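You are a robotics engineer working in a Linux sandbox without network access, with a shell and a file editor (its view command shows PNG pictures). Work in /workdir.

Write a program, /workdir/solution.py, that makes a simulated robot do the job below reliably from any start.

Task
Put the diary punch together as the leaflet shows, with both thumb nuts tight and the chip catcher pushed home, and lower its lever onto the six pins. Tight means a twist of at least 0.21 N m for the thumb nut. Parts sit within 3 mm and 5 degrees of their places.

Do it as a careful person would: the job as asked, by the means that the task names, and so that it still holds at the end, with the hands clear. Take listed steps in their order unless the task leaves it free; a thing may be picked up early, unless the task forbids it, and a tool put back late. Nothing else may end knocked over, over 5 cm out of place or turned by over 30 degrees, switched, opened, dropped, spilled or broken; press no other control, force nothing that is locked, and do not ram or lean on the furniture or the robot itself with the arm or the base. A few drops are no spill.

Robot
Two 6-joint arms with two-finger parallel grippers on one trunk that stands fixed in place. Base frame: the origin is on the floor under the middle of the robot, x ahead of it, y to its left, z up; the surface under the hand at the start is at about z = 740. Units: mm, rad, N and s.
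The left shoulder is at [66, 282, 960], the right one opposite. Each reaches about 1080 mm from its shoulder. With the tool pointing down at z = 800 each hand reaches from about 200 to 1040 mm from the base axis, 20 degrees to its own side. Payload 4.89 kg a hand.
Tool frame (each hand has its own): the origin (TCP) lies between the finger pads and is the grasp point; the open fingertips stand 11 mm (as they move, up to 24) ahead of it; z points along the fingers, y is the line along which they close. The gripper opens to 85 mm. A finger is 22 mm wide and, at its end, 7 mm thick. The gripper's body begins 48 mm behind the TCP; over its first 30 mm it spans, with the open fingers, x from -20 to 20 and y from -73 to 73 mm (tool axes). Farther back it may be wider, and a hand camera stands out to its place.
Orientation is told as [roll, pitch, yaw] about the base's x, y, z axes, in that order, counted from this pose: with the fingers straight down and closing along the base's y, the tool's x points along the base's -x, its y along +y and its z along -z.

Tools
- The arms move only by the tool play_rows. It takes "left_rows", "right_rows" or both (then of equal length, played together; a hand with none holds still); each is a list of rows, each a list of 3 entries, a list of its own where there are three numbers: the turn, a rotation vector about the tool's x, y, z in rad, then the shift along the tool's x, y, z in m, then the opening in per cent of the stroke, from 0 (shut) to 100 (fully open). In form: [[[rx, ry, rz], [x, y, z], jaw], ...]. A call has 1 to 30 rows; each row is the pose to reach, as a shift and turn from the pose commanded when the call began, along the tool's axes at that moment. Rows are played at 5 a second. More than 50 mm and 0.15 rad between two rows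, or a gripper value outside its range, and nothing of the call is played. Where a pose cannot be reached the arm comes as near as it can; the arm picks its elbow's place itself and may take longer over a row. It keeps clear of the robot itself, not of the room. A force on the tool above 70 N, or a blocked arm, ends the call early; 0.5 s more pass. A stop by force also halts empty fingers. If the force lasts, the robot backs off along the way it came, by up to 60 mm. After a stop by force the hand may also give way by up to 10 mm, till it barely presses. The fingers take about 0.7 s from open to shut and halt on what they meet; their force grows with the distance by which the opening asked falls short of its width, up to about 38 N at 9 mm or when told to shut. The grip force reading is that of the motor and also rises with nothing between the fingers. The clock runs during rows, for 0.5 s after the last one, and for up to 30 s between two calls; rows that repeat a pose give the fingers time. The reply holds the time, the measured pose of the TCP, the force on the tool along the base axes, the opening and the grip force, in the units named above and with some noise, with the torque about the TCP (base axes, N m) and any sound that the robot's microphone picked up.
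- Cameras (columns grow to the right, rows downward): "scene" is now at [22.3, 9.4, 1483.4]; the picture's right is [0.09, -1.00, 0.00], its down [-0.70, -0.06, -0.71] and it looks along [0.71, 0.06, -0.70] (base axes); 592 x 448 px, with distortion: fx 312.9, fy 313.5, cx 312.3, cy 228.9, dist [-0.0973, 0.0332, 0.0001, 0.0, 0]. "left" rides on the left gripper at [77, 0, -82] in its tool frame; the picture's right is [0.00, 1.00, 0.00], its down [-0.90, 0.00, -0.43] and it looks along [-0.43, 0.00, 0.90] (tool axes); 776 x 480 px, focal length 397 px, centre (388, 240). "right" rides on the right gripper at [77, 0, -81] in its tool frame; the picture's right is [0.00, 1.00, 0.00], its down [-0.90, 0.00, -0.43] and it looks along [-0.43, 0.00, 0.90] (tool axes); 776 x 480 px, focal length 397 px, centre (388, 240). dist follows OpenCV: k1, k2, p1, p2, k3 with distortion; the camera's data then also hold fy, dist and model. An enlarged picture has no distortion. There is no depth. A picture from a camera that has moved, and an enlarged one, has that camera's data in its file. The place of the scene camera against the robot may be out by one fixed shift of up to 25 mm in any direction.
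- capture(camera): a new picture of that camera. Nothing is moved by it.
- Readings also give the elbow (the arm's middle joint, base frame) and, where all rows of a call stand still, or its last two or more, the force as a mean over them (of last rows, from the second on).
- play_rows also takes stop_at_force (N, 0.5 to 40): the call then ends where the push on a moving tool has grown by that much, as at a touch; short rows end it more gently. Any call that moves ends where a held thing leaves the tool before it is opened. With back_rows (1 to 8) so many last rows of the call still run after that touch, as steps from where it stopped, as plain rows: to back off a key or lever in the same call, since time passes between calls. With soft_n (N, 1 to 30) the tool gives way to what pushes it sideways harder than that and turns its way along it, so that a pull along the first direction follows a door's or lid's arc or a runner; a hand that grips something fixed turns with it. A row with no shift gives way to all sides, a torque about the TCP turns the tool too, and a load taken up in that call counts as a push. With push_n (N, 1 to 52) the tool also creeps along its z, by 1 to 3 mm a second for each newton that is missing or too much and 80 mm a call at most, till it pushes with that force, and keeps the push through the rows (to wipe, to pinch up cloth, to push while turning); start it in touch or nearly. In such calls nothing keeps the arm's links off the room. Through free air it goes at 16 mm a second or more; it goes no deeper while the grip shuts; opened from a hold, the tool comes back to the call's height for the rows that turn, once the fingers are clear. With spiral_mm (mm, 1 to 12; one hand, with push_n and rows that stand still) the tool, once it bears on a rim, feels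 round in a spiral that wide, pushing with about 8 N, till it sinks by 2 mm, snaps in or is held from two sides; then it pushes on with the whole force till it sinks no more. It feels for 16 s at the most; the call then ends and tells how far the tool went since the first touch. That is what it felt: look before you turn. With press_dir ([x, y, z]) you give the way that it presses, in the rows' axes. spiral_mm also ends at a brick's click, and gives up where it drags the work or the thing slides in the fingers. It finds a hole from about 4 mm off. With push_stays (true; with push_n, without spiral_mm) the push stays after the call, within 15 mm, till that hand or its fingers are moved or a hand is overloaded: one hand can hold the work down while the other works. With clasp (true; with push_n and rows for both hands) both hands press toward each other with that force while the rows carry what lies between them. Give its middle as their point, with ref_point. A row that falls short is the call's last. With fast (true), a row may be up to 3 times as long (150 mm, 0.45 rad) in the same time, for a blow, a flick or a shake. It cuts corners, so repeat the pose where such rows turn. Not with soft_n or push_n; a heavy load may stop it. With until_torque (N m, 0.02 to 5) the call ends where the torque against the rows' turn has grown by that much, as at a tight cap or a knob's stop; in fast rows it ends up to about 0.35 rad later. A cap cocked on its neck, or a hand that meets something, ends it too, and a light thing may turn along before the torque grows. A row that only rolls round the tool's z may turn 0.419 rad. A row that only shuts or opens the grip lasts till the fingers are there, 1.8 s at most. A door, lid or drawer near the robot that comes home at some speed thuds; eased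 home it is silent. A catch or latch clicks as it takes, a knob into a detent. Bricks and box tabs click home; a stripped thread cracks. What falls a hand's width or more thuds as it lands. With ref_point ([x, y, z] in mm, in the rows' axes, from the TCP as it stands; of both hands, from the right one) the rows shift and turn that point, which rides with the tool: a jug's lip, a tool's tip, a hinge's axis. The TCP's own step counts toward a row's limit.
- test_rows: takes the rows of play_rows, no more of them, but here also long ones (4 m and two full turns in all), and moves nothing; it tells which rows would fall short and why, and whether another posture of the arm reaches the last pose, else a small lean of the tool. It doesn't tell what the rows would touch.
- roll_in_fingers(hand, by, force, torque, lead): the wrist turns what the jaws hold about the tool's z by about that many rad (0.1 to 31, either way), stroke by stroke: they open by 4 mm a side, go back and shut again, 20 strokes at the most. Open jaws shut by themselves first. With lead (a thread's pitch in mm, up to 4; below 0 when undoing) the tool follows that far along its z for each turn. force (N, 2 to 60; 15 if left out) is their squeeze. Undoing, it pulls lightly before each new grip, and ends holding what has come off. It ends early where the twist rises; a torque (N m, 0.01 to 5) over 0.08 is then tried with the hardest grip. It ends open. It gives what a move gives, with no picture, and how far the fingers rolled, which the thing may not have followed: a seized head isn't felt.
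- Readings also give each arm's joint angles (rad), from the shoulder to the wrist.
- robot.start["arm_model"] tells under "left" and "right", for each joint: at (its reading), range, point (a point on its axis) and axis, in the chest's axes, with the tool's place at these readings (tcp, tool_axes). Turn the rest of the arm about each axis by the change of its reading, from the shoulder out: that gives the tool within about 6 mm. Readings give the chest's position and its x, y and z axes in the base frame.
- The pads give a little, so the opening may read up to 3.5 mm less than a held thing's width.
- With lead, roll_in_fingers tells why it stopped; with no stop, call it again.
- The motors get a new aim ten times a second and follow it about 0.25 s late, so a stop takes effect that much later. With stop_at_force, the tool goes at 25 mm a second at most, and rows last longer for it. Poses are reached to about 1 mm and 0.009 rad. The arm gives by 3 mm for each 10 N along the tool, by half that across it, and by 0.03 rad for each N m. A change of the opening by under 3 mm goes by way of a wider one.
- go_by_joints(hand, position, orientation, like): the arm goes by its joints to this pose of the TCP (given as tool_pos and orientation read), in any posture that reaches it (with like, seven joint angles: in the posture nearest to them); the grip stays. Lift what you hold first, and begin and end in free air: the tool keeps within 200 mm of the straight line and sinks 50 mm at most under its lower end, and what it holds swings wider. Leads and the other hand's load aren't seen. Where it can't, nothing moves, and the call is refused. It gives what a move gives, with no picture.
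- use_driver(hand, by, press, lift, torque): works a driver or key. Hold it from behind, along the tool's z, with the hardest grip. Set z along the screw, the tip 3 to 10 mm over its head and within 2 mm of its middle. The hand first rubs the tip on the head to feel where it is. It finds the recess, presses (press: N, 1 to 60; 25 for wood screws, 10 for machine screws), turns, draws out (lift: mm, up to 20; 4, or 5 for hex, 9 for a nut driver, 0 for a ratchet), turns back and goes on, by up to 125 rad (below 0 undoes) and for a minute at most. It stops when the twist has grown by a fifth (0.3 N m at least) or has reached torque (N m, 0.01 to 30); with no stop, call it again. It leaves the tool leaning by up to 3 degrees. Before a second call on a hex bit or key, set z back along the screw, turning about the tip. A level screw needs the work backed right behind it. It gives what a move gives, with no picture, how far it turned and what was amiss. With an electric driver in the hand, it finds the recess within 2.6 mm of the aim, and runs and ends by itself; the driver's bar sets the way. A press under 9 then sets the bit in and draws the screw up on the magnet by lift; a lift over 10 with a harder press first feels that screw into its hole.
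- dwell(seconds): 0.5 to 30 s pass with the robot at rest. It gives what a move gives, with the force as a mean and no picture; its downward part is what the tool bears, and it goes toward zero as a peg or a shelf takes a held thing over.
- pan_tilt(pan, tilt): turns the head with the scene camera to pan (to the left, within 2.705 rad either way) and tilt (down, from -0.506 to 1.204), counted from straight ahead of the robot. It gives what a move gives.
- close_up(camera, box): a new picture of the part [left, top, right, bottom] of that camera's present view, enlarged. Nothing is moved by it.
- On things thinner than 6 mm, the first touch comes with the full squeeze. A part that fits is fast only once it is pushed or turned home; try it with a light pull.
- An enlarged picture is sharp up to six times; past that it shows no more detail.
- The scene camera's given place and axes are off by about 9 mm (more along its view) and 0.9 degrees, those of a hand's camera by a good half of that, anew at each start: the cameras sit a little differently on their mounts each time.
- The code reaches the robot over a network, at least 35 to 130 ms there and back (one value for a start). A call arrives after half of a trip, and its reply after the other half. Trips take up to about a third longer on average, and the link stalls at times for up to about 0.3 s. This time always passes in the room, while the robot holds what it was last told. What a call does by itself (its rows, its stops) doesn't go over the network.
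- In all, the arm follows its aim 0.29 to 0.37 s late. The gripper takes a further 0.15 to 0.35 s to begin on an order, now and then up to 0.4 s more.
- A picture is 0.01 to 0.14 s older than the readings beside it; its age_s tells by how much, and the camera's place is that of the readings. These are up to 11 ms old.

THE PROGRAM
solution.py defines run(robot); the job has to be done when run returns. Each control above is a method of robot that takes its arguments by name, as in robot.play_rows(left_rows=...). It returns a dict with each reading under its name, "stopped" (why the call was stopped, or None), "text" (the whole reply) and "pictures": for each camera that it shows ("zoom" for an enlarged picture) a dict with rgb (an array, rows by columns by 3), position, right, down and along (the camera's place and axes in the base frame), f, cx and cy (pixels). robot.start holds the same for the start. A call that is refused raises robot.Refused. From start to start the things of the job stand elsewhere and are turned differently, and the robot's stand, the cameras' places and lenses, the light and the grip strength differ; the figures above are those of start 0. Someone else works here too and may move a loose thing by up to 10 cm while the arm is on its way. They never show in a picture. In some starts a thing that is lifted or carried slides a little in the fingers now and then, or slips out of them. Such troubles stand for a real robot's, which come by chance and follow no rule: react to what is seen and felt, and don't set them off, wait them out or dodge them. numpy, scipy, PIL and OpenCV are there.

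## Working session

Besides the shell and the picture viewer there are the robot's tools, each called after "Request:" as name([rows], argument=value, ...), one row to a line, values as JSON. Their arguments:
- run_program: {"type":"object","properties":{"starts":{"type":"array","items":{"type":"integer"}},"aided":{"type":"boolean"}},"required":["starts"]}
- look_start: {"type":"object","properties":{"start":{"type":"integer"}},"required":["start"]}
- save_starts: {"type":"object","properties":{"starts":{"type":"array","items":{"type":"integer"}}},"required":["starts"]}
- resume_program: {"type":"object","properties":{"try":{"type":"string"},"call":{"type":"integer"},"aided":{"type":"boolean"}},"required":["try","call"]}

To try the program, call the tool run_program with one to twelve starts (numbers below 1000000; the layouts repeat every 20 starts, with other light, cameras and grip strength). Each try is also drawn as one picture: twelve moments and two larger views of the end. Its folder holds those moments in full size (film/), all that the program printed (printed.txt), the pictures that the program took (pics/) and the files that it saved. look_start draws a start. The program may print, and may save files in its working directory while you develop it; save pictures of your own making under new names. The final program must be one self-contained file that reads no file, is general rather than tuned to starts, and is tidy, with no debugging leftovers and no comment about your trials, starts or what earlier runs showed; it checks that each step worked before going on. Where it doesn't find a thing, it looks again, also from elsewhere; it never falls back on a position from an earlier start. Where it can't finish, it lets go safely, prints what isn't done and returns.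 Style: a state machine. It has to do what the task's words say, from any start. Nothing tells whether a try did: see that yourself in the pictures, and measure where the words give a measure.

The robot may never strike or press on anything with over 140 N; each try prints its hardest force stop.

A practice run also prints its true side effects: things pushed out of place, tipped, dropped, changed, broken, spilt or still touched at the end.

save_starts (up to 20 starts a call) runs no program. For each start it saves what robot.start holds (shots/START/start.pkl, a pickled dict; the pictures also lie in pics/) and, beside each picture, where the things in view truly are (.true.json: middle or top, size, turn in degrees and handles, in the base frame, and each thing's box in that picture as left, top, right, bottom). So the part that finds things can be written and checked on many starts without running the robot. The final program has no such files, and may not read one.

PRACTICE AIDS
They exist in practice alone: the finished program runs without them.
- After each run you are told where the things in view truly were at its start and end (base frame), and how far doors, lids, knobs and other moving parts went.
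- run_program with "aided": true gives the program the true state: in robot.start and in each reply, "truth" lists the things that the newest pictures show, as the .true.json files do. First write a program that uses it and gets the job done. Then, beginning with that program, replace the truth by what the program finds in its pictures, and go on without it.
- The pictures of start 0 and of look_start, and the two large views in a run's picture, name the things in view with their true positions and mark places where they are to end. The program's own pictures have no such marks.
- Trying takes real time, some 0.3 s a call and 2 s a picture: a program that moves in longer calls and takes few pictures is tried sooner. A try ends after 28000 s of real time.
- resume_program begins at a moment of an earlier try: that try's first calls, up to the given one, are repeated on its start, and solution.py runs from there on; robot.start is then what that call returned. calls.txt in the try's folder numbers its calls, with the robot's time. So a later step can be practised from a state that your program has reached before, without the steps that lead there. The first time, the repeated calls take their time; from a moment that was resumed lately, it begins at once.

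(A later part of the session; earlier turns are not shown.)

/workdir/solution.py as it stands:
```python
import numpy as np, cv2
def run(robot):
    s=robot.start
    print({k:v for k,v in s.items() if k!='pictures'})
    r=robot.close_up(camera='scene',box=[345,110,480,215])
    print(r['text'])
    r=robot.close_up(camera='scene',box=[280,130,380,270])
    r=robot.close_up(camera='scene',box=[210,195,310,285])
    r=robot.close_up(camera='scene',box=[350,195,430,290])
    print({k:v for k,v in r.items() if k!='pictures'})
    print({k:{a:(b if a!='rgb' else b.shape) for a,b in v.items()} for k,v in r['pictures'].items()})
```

View /tmp/m0.png

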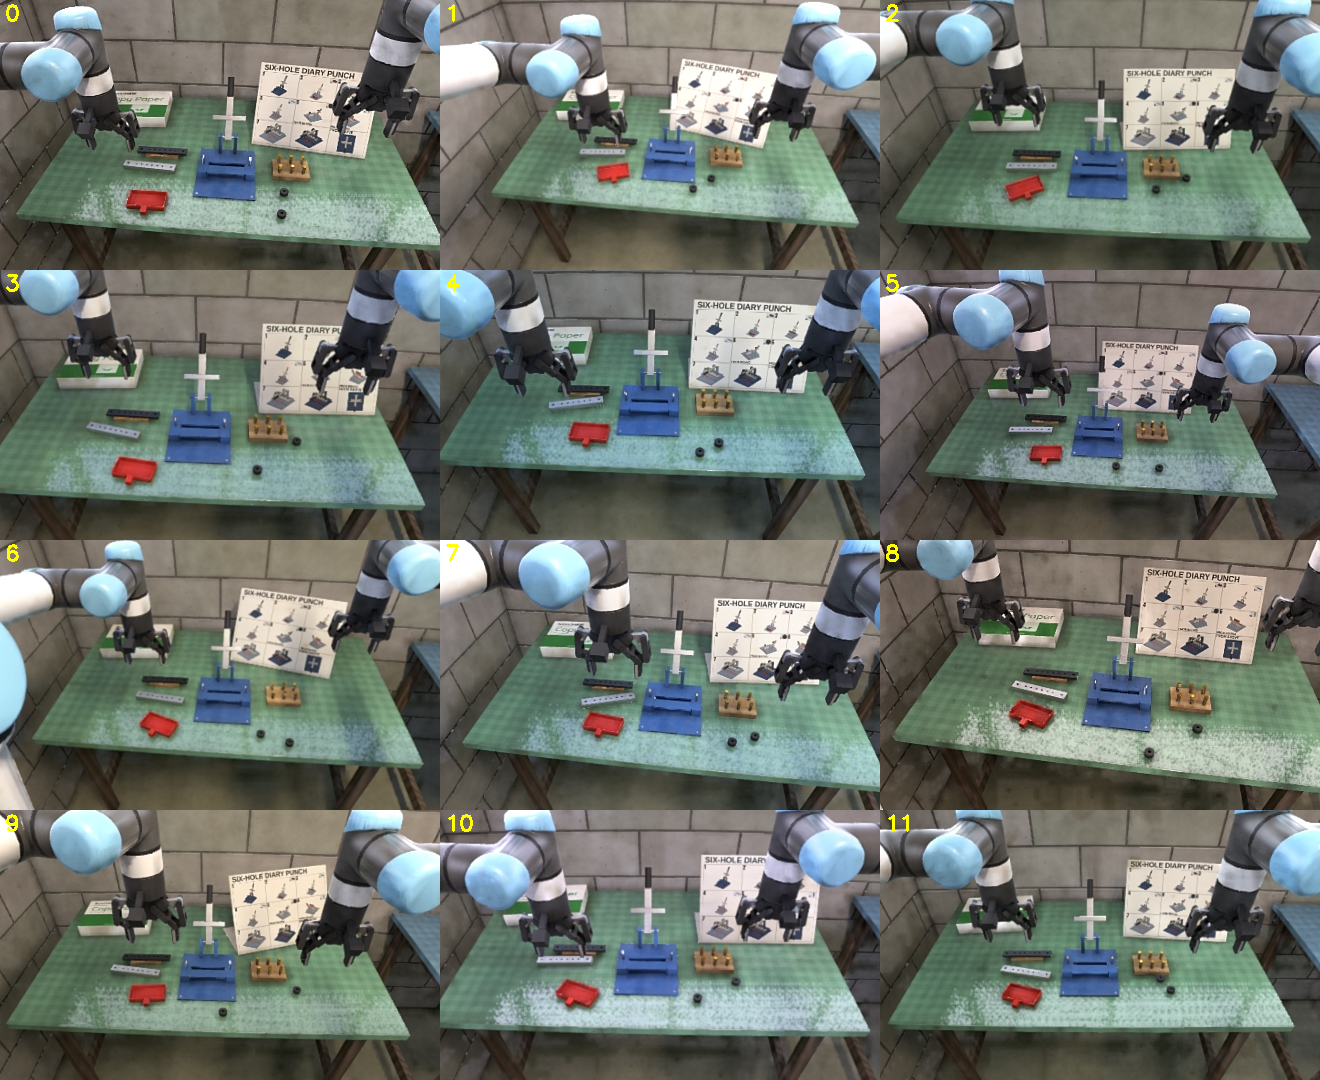

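View /tmp/m1.png

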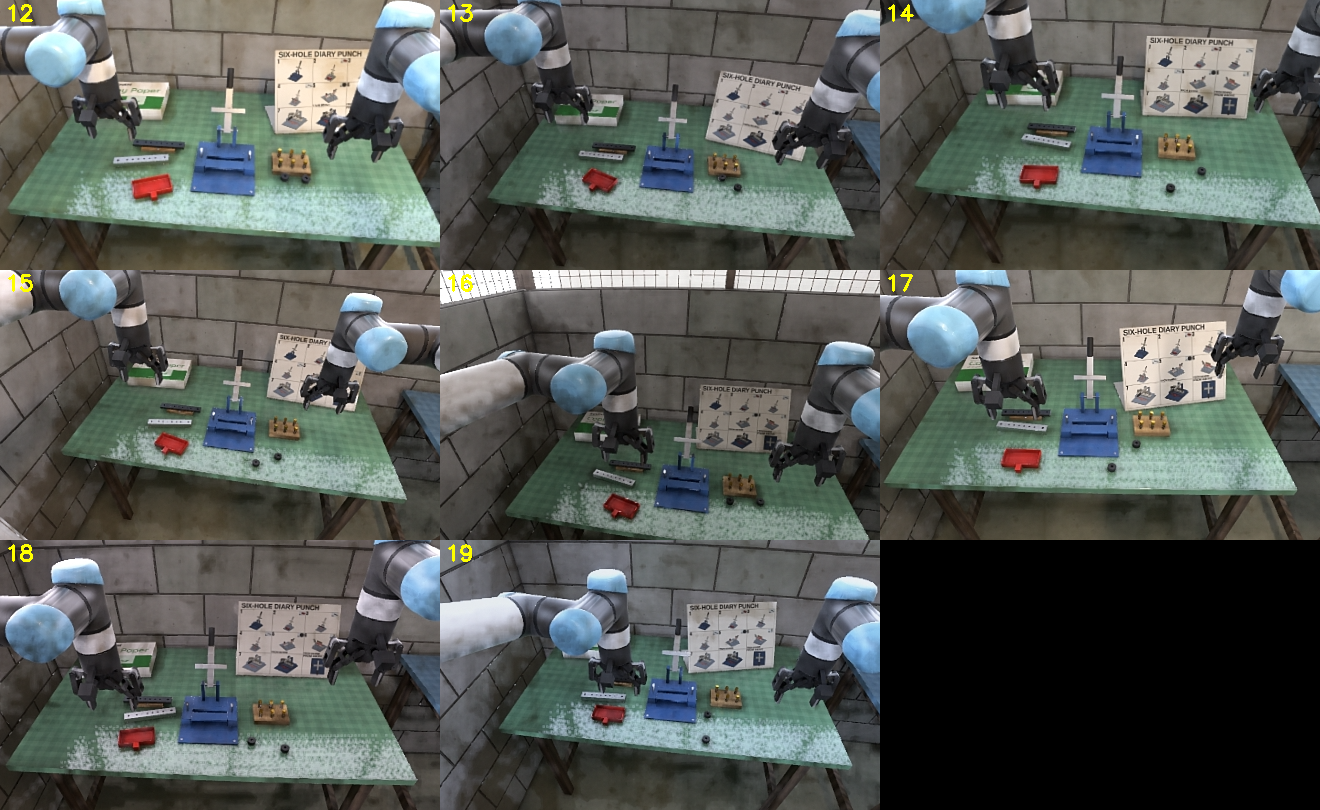

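```bash
cd /workdir; mkdir -p dev; cat > dev/lib0.py <<'E'
import numpy as np, cv2, pickle
from scipy.spatial.transform import Rotation as Rot
R0=np.diag([-1.,1,-1])
def ori(r=0,p=0,y=0): return Rot.from_euler('xyz',[r,p,y]).as_matrix()@R0
class A:
    def __init__(s,robot,h):
        s.r=robot; s.h=h; s.upd(robot.start); s.jaw=min(100,robot.start[h+'_width']/0.85)
    def upd(s,r):
        s.last=r; s.p=np.array(r[s.h+'_tool_pos']); s.R=ori(*r[s.h+'_orientation']); s.w=r[s.h+'_width']; s.f=np.array(r[s.h+'_force']); s.m=np.array(r[s.h+'_moment'])
    def go(s,p=None,R=None,jaw=None,step=35,rs=0.12,hold=1,**kw):
        p=s.p if p is None else np.array(p,float); R=s.R if R is None else R
        if jaw is not None: s.jaw=jaw
        d=s.R.T@(p-s.p); w=Rot.from_matrix(s.R.T@R).as_rotvec()
        n=int(max(1,np.ceil(np.linalg.norm(d)/step),np.ceil(np.linalg.norm(w)/rs)))
        if n+hold>30:
            s.go(s.p+(p-s.p)/2,s.R@Rot.from_rotvec(w/2).as_matrix(),step=step,rs=rs,hold=0,**kw); return s.go(p,R,step=step,rs=rs,hold=hold,**kw)
        rows=[[list(w*k/n),list(d*k/n/1000),s.jaw] for k in list(range(1,n+1))+[n]*hold]
        r=s.r.play_rows(**{s.h+'_rows':rows},**kw); s.upd(r)
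        print(s.h,'t',r['t'],'want',np.round(p,1),'got',s.p,r[s.h+'_orientation'],'F',s.f,'M',s.m,'w',s.w,r[s.h+'_grasp_force'],r['stopped'],list(r['pictures']))
        return r
    def camto(s,target,dist,R):
        c=np.array([77,0,-82.]); al=np.array([-0.43,0,0.903])
        return s.go(np.array(target)-R@(c+al*dist),R)
E
cat dev/lib0.py > solution.py; cat >> solution.py <<'E'
def run(robot):
    L=A(robot,'left'); Rr=A(robot,'right')
    r=Rr.go([720,-180,1000],ori(0,-0.8,0))
    print(r['text'])
    r=robot.capture(camera='right'); print(r['text'])
    for j in range(3):
        for i in range(3):
            pass
    robot.close_up(camera='right',box=[150,100,650,400])
    r=Rr.go([650,-180,1000],ori(0,-0.8,0))
    robot.capture(camera='right')
    L.go([600,50,1000],ori(0,0,0))
    robot.capture(camera='left')
    L.go([760,50,950],ori(0,0,0))
    robot.capture(camera='left')
E
```

```text
(no output)
```

Request:
run_program(starts=[0])

```text
start 0: the program ran to its end; ended at 9 s after 9 calls; force stops 0; side effects: none; picture: runs/003_start0/film.png
truly, at the start (base frame, mm): chip catcher middle [644.0, 289.0, 750.0], turned -89.0 degrees; die plate middle [890.0, 290.0, 756.0], turned -90.0 degrees; pin guide middle [807.0, 318.0, 750.0], turned -93.0 degrees; punch pin middle [810.0, -130.0, 768.0], turned -90.0 degrees; punch pin middle [810.0, -170.0, 768.0], turned -90.0 degrees; punch pin middle [810.0, -210.0, 768.0], turned -90.0 degrees; punch pin middle [860.0, -130.0, 768.0], turned -90.0 degrees; punch pin middle [860.0, -170.0, 768.0], turned -90.0 degrees; punch pin middle [860.0, -210.0, 768.0], turned -90.0 degrees; thumb nut middle [725.0, -141.0, 749.0], turned -58.0 degrees; thumb nut middle [635.0, -128.0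, 749.0], turned -127.0 degrees
truly, at the end (base frame, mm): chip catcher middle [644.0, 289.0, 750.0], turned -89.0 degrees; die plate middle [890.0, 290.0, 756.0], turned -90.0 degrees; pin guide middle [807.0, 318.0, 750.0], turned -93.0 degrees; punch pin middle [810.0, -130.0, 768.0], turned -90.0 degrees; punch pin middle [810.0, -170.0, 768.0], turned -90.0 degrees; punch pin middle [810.0, -210.0, 768.0], turned -90.0 degrees; punch pin middle [860.0, -130.0, 768.0], turned -90.0 degrees; punch pin middle [860.0, -170.0, 768.0], turned -90.0 degrees; punch pin middle [860.0, -210.0, 768.0], turned -90.0 degrees; thumb nut middle [725.0, -141.0, 749.0], turned -58.0 degrees; thumb nut middle [635.0, -128.0, 749.0], turned -127.0 degrees; diary punch lever middle [940.0, 50.0, 927.0], turned to 125.0 degrees (shut 0.0, open 125.0); leaflet middle [1046.0, -256.0, 873.0], turned -97.0 degrees
truly, parts that move: diary punch lever turns from 0 (shut) to 125 (open) degrees: 125 at the start, 125 to 125 on the way, 125 at the end
right t 2.4 want [ 720. -180. 1000.] got [ 720.8 -180.8 1000.4] [0.0, -0.798, 0.0] F [1.  0.2 0.6] M [-0.04  0.01  0.02] w 85.1 0.1 None []
t: 2.4
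left_tool_pos: [568.9, 308.9, 1038.2]
left_orientation: [0.0, 0.0, 0.0]
left_force: [0.3, 0.1, -0.6]
left_moment: [-0.01, -0.01, 0.01]
left_width: 85.3
left_grasp_force: 0.0
left_joint angles: [-0.045, 0.059, 0.0, 1.778, 1.84, 1.571, -0.045]
left_elbow: [85.0, 413.6, 1383.8]
right_tool_pos: [720.8, -180.8, 1000.4]
right_orientation: [0.0, -0.798, 0.0]
right_force: [1.0, 0.2, 0.6]
right_moment: [-0.04, 0.01, 0.02]
right_width: 85.1
right_grasp_force: 0.1
right_joint angles: [0.208, 0.382, 0.0, 1.899, 3.068, 1.721, 0.147]
right_elbow: [213.2, -381.9, 1354.4]
right joints allow a turn about the tool's z of: [2.793, -3.142]
chest position: [-0.1, -0.0, 960.0]
chest axes: [[1.0, 0.0001, 0.0001], [-0.0001, 1.0, 0.0], [-0.0001, 0.0, 1.0]]
head pan, tilt: [0.087, 0.775]
taken
right t 4.0 want [ 650. -180. 1000.] got [ 650.2 -180.8 1000.3] [0.002, -0.803, -0.002] F [-0.7  0.4 -0.1] M [ 0.    0.02 -0.01] w 85.1 0.1 None []
left t 6.6 want [ 600.   50. 1000.] got [598.6  50.7 998.8] [0.0, 0.0, 0.0] F [ 0.   1.2 -0.4] M [-0.04  0.01 -0.01] w 85.3 0.1 None []
left t 8.5 want [760.  50. 950.] got [758.7  45.7 951.7] [0.0, 0.0, 0.0] F [-1.1  1.3  0.1] M [ 0.04 -0.01  0.04] w 85.3 0.1 None []
```

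```bash
cd /workdir; ls runs/003_start0/pics; cd runs/003_start0/pics; python3 -c "
import cv2,glob,numpy as np
fs=sorted(glob.glob('*.png'))[3:]
print(fs)
ims=[cv2.imread(f) for f in fs]
print([i.shape for i in ims])
cv2.imwrite('/tmp/m.png',np.vstack([np.hstack([cv2.rotate(ims[0],1),cv2.rotate(ims[2],1)]),np.hstack([ims[3],ims[4]])]))
"
```

```text
000_left.json
000_left.png
000_right.json
000_right.png
000_scene.json
000_scene.png
002_right.json
002_right.png
003_zoom.json
003_zoom.png
005_right.json
005_right.png
008_left.json
008_left.png
010_left.json
010_left.png
['002_right.png', '003_zoom.png', '005_right.png', '008_left.png', '010_left.png']
[(480, 776, 3), (480, 776, 3), (480, 776, 3), (480, 776, 3), (480, 776, 3)]
```

View /tmp/m.png

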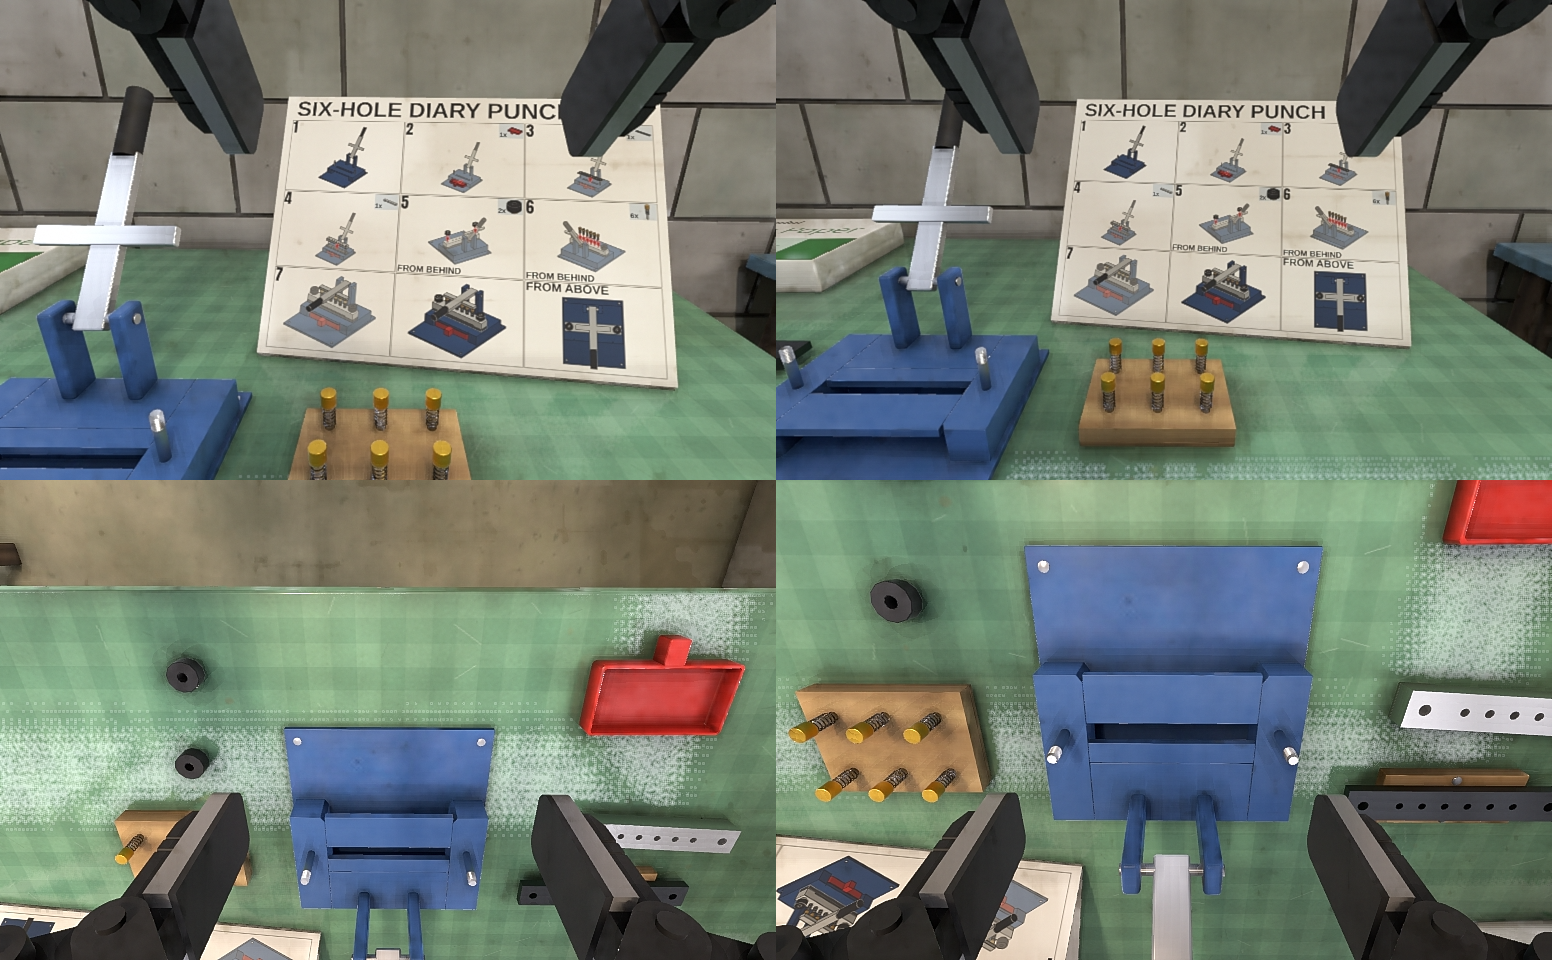

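```bash
cd /workdir; cat dev/lib0.py > solution.py; cat >> solution.py <<'E'
def run(robot):
    L=A(robot,'left'); Rr=A(robot,'right')
    log=[]
    def cap(h,name):
        r=robot.capture(camera=h); p=r['pictures'][h]; log.append((name,p))
    def zoom(h,name,box):
        r=robot.close_up(camera=h,box=box); p=r['pictures']['zoom']; log.append((name,p))
    r=Rr.go([780,-240,1030],ori(0,-0.8,0))
    cap('right','leaf')
    p=log[-1][1]
    r=Rr.go([720,-250,1040],ori(0,-0.8,0))
    cap('right','leaf')
    for j in range(3):
        for i in range(3):
            x=190+i*125; y=70+j*80
            zoom('right','leaf%d%d'%(j,i),[x-10,y-10,x+150,y+89])
    Rr.go([600,-300,1000],ori())
    Rr.camto([835,-170,780],200,ori(0,0,0)); cap('right','pins')
    Rr.camto([835,-170,780],200,ori(0,-0.7,0)); cap('right','pins_side'); zoom('right','pins_side_z',[288,170,488,294])
    Rr.camto([725,-141,750],200,ori(0,-0.7,0)); cap('right','nut_side'); zoom('right','nut_side_z',[323,200,453,280])
    Rr.camto([725,-141,750],200,ori(0,0.44,0)); cap('right','nut_top'); zoom('right','nut_top_z',[323,200,453,280])
    Rr.go([600,-300,1000],ori())
    L.go([600,50,1000],ori())
    L.camto([800,50,770],260,ori(0,-0.8,0)); cap('left','base_front')
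    L.camto([790,50,760],200,ori(0,-0.8,0)); cap('left','base_front2')
    L.camto([800,50,770],230,ori(0,0,0)); cap('left','base_top')
    L.camto([800,50,770],250,ori(0,0.44,0)); cap('left','base_top2')
    L.camto([800,50,770],260,ori(0,-0.5,-1.2)); cap('left','base_side')
    L.camto([850,300,755],230,ori(0,0,0)); cap('left','bars')
    L.camto([850,300,755],230,ori(0,-0.7,0)); cap('left','bars_side')
    L.camto([644,289,755],200,ori(0,-0.6,0)); cap('left','catch_side')
    L.camto([644,289,755],200,ori(0,0.44,0)); cap('left','catch_top')
    L.camto([644,289,755],200,ori(0,-0.6,-1.2)); cap('left','catch_side2')
    pickle.dump(log,open('explore1.pkl','wb'))
E
```

```text
(no output)
```

Request:
run_program(starts=[0])

```text
start 0: the program ran to its end; ended at 47 s after 47 calls; force stops 0; side effects: none; picture: runs/004_start0/film.png
truly, at the start (base frame, mm): chip catcher middle [644.0, 289.0, 750.0], turned -89.0 degrees; die plate middle [890.0, 290.0, 756.0], turned -90.0 degrees; pin guide middle [807.0, 318.0, 750.0], turned -93.0 degrees; punch pin middle [810.0, -130.0, 768.0], turned -90.0 degrees; punch pin middle [810.0, -170.0, 768.0], turned -90.0 degrees; punch pin middle [810.0, -210.0, 768.0], turned -90.0 degrees; punch pin middle [860.0, -130.0, 768.0], turned -90.0 degrees; punch pin middle [860.0, -170.0, 768.0], turned -90.0 degrees; punch pin middle [860.0, -210.0, 768.0], turned -90.0 degrees; thumb nut middle [725.0, -141.0, 749.0], turned -58.0 degrees; thumb nut middle [635.0, -128.0, 749.0], turned -127.0 degrees
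truly, at the end (base frame, mm): chip catcher middle [644.0, 289.0, 750.0], turned -89.0 degrees; die plate middle [890.0, 290.0, 756.0], turned -90.0 degrees; pin guide middle [807.0, 318.0, 750.0], turned -93.0 degrees; punch pin middle [810.0, -130.0, 768.0], turned -90.0 degrees; punch pin middle [810.0, -170.0, 768.0], turned -90.0 degrees; punch pin middle [810.0, -210.0, 768.0], turned -90.0 degrees; punch pin middle [860.0, -130.0, 768.0], turned -90.0 degrees; punch pin middle [860.0, -170.0, 768.0], turned -90.0 degrees; punch pin middle [860.0, -210.0, 768.0], turned -90.0 degrees; thumb nut middle [725.0, -141.0, 749.0], turned -58.0 degrees; thumb nut middle [635.0, -128.0, 749.0], turned -127.0 degrees; diary punch lever middle [940.0, 50.0, 927.0], turned to 125.0 degrees (shut 0.0, open 125.0)
truly, parts that move: diary punch lever turns from 0 (shut) to 125 (open) degrees: 125 at the start, 125 to 125 on the way, 125 at the end
 0.002] F [ 0.2  0.  -0.1] M [-0.03  0.01  0.  ] w 85.1 0.0 None []
right t 6.9 want [ 600. -300. 1000.] got [ 600.4 -299.3  999.7] [0.009, -0.004, 0.002] F [0.1 0.5 0.3] M [0.   0.04 0.  ] w 85.1 0.0 None []
right t 9.6 want [ 826.  -170.   878.6] got [ 826.2 -171.9  878.4] [0.0, 0.002, 0.002] F [-0.3  0.9 -0.6] M [0.03 0.   0.02] w 85.1 0.0 None []
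right t 11.8 want [ 764.6 -170.   849.6] got [ 763.4 -169.6  849. ] [-0.006, -0.703, 0.003] F [ 0.1 -0.4  0.5] M [-0.02  0.02 -0.01] w 85.1 0.2 None []
right t 13.6 want [ 654.6 -141.   819.6] got [ 656.8 -139.6  819.7] [0.007, -0.697, -0.002] F [0.4 1.1 0.6] M [ 0.02 -0.01  0.03] w 85.1 0.1 None []
right t 16.8 want [ 758.9 -141.   843. ] got [ 757.9 -141.8  842.6] [-0.004, 0.436, -0.005] F [-0.8  0.1 -0.1] M [-0.01  0.02 -0.01] w 85.1 0.0 None []
right t 19.4 want [ 600. -300. 1000.] got [ 599.9 -300.  1000.1] [0.004, 0.007, -0.005] F [0.  0.4 0.1] M [-0.04  0.    0.03] w 85.1 0.1 None []
left t 21.9 want [ 600.   50. 1000.] got [600.2  51.1 998.8] [0.0, 0.0, 0.0] F [-0.7  0.4  0.3] M [0. 0. 0.] w 85.3 0.1 None []
left t 24.2 want [666.2  50.  851.5] got [664.6  49.1 852.7] [0.002, -0.798, -0.005] F [0.5 0.5 0.4] M [0.02 0.02 0.02] w 85.3 0.1 None []
left t 25.6 want [713.   50.  822.2] got [713.   49.6 822.4] [0.002, -0.8, 0.004] F [-0.1 -0.5  0.8] M [ 0.04  0.01 -0.01] w 85.3 0.1 None []
left t 27.9 want [778.1  50.  895.7] got [778.8  49.9 896.5] [-0.002, -0.005, 0.0] F [ 0.1 -0.6 -0.1] M [ 0.    0.06 -0.01] w 85.3 0.1 None []
left t 29.7 want [833.6  50.  913. ] got [812.9  50.2 905.4] [-0.004, 0.274, 0.0] F [-0.2  0.3  0.1] M [ 0.    0.02 -0.02] w 85.3 0.0 None []
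left t 33.1 want [762.4 146.7 887.4] got [761.5 147.4 888.7] [0.002, -0.498, -1.205] F [-0.1 -0.3  0.3] M [0.   0.   0.03] w 85.3 0.0 None []
left t 36.3 want [828.1 300.  880.7] got [828.3 300.9 880.6] [0.0, 0.002, 0.0] F [ 0.3 -0.5 -0.1] M [-0.01  0.    0.  ] w 85.3 0.1 None []
left t 38.4 want [752.3 300.  837. ] got [753.9 299.3 836.3] [0.0, -0.702, -0.002] F [-0.6  0.1 -0.1] M [ 0.01  0.03 -0.01] w 85.3 0.0 None []
left t 40.5 want [580.9 289.  831.3] got [581.9 289.8 831.3] [-0.005, -0.604, 0.004] F [ 0.1 -0.6  0.7] M [-0.05 -0.02  0.  ] w 85.3 0.1 None []
left t 43.2 want [677.9 289.  848. ] got [675.3 287.4 847.5] [0.002, 0.441, 0.0] F [-0.9 -0.3  0.1] M [-0.02 -0.03  0.03] w 85.3 0.0 None []
left t 46.8 want [621.1 347.8 831.3] got [621.6 348.8 831.5] [0.001, -0.597, -1.196] F [-0.2 -1.9 -0.4] M [-0.01  0.04 -0.05] w 85.3 0.1 None []
```

```bash
cd /workdir; find . -name "explore1.pkl"; cat > dev/mont.py <<'E'
import pickle,sys,cv2,numpy as np
def mont(ims,cols,out,scale=1):
    ims=list(ims)
    h=max(i.shape[0] for i in ims); w=max(i.shape[1] for i in ims)
    ims=[cv2.copyMakeBorder(i,0,h-i.shape[0],0,w-i.shape[1],0) for i in ims]
    while len(ims)%cols: ims.append(ims[0]*0)
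    m=np.vstack([np.hstack(ims[i:i+cols]) for i in range(0,len(ims),cols)])
    if scale!=1: m=cv2.resize(m,None,fx=scale,fy=scale,interpolation=cv2.INTER_AREA)
    cv2.imwrite(out,m)
E
python3 - <<'E'
import sys,glob; sys.path.insert(0,'dev')
from mont import *
log=pickle.load(open(glob.glob('runs/004*/**/explore1.pkl',recursive=True)[0],'rb'))
print([n for n,p in log])
b=lambda i:log[i][1]['rgb'][:,:,::-1].copy()
mont([cv2.rotate(b(i),1) for i in range(10,1,-1)],3,'/tmp/m.png',0.8)
E
```

```text
./runs/004_start0/explore1.pkl
['leaf', 'leaf', 'leaf00', 'leaf01', 'leaf02', 'leaf10', 'leaf11', 'leaf12', 'leaf20', 'leaf21', 'leaf22', 'pins', 'pins_side', 'pins_side_z', 'nut_side', 'nut_side_z', 'nut_top', 'nut_top_z', 'base_front', 'base_front2', 'base_top', 'base_top2', 'base_side', 'bars', 'bars_side', 'catch_side', 'catch_top', 'catch_side2']
```

View /tmp/m.png

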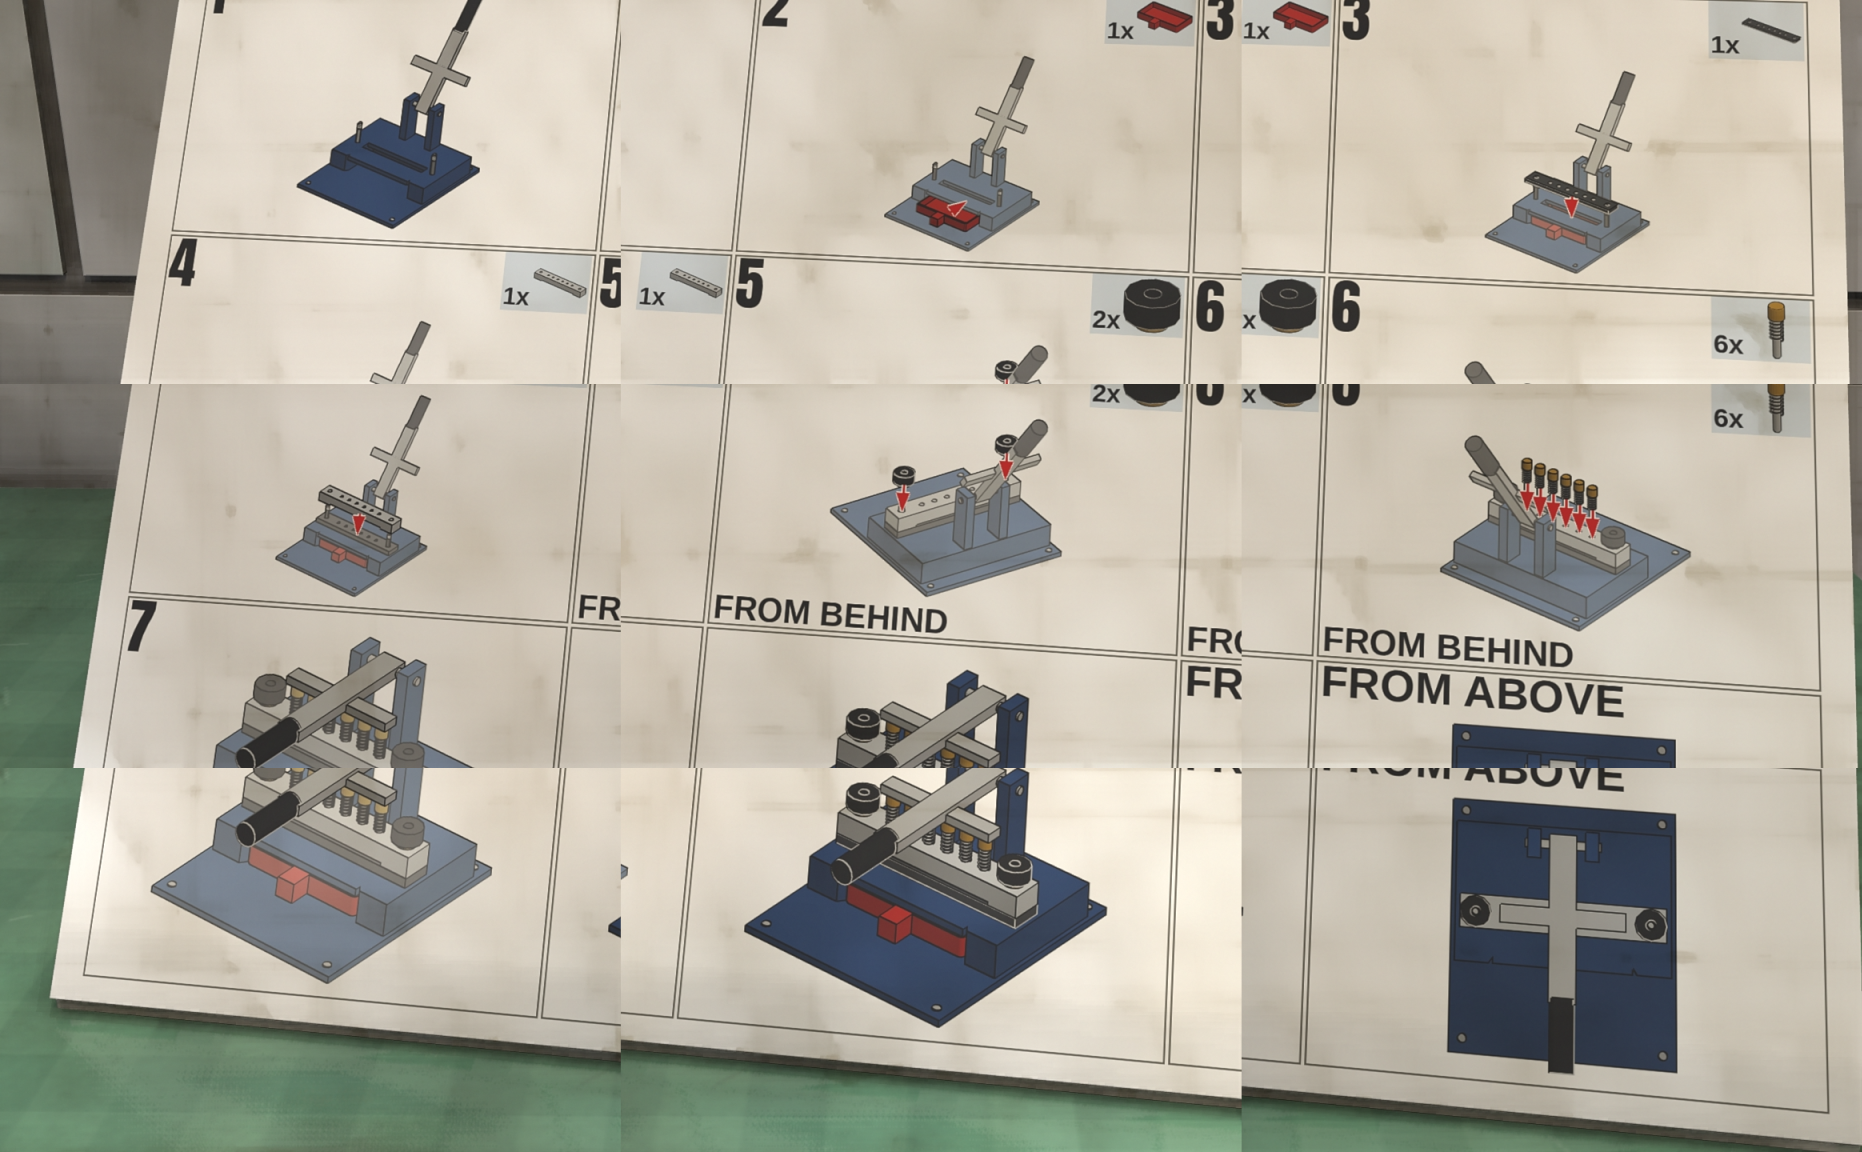

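```bash
cd /workdir; python3 - <<'E'
import sys,glob; sys.path.insert(0,'dev')
from mont import *
log=pickle.load(open('runs/004_start0/explore1.pkl','rb'))
b=lambda i:cv2.rotate(log[i][1]['rgb'][:,:,::-1].copy(),1)
mont([b(i) for i in (11,12,13,15,17,18)],2,'/tmp/m.png')
mont([b(i) for i in (19,20,22,23,24,25,26,27)],2,'/tmp/m1.png')
E
```

```text
(no output)
```

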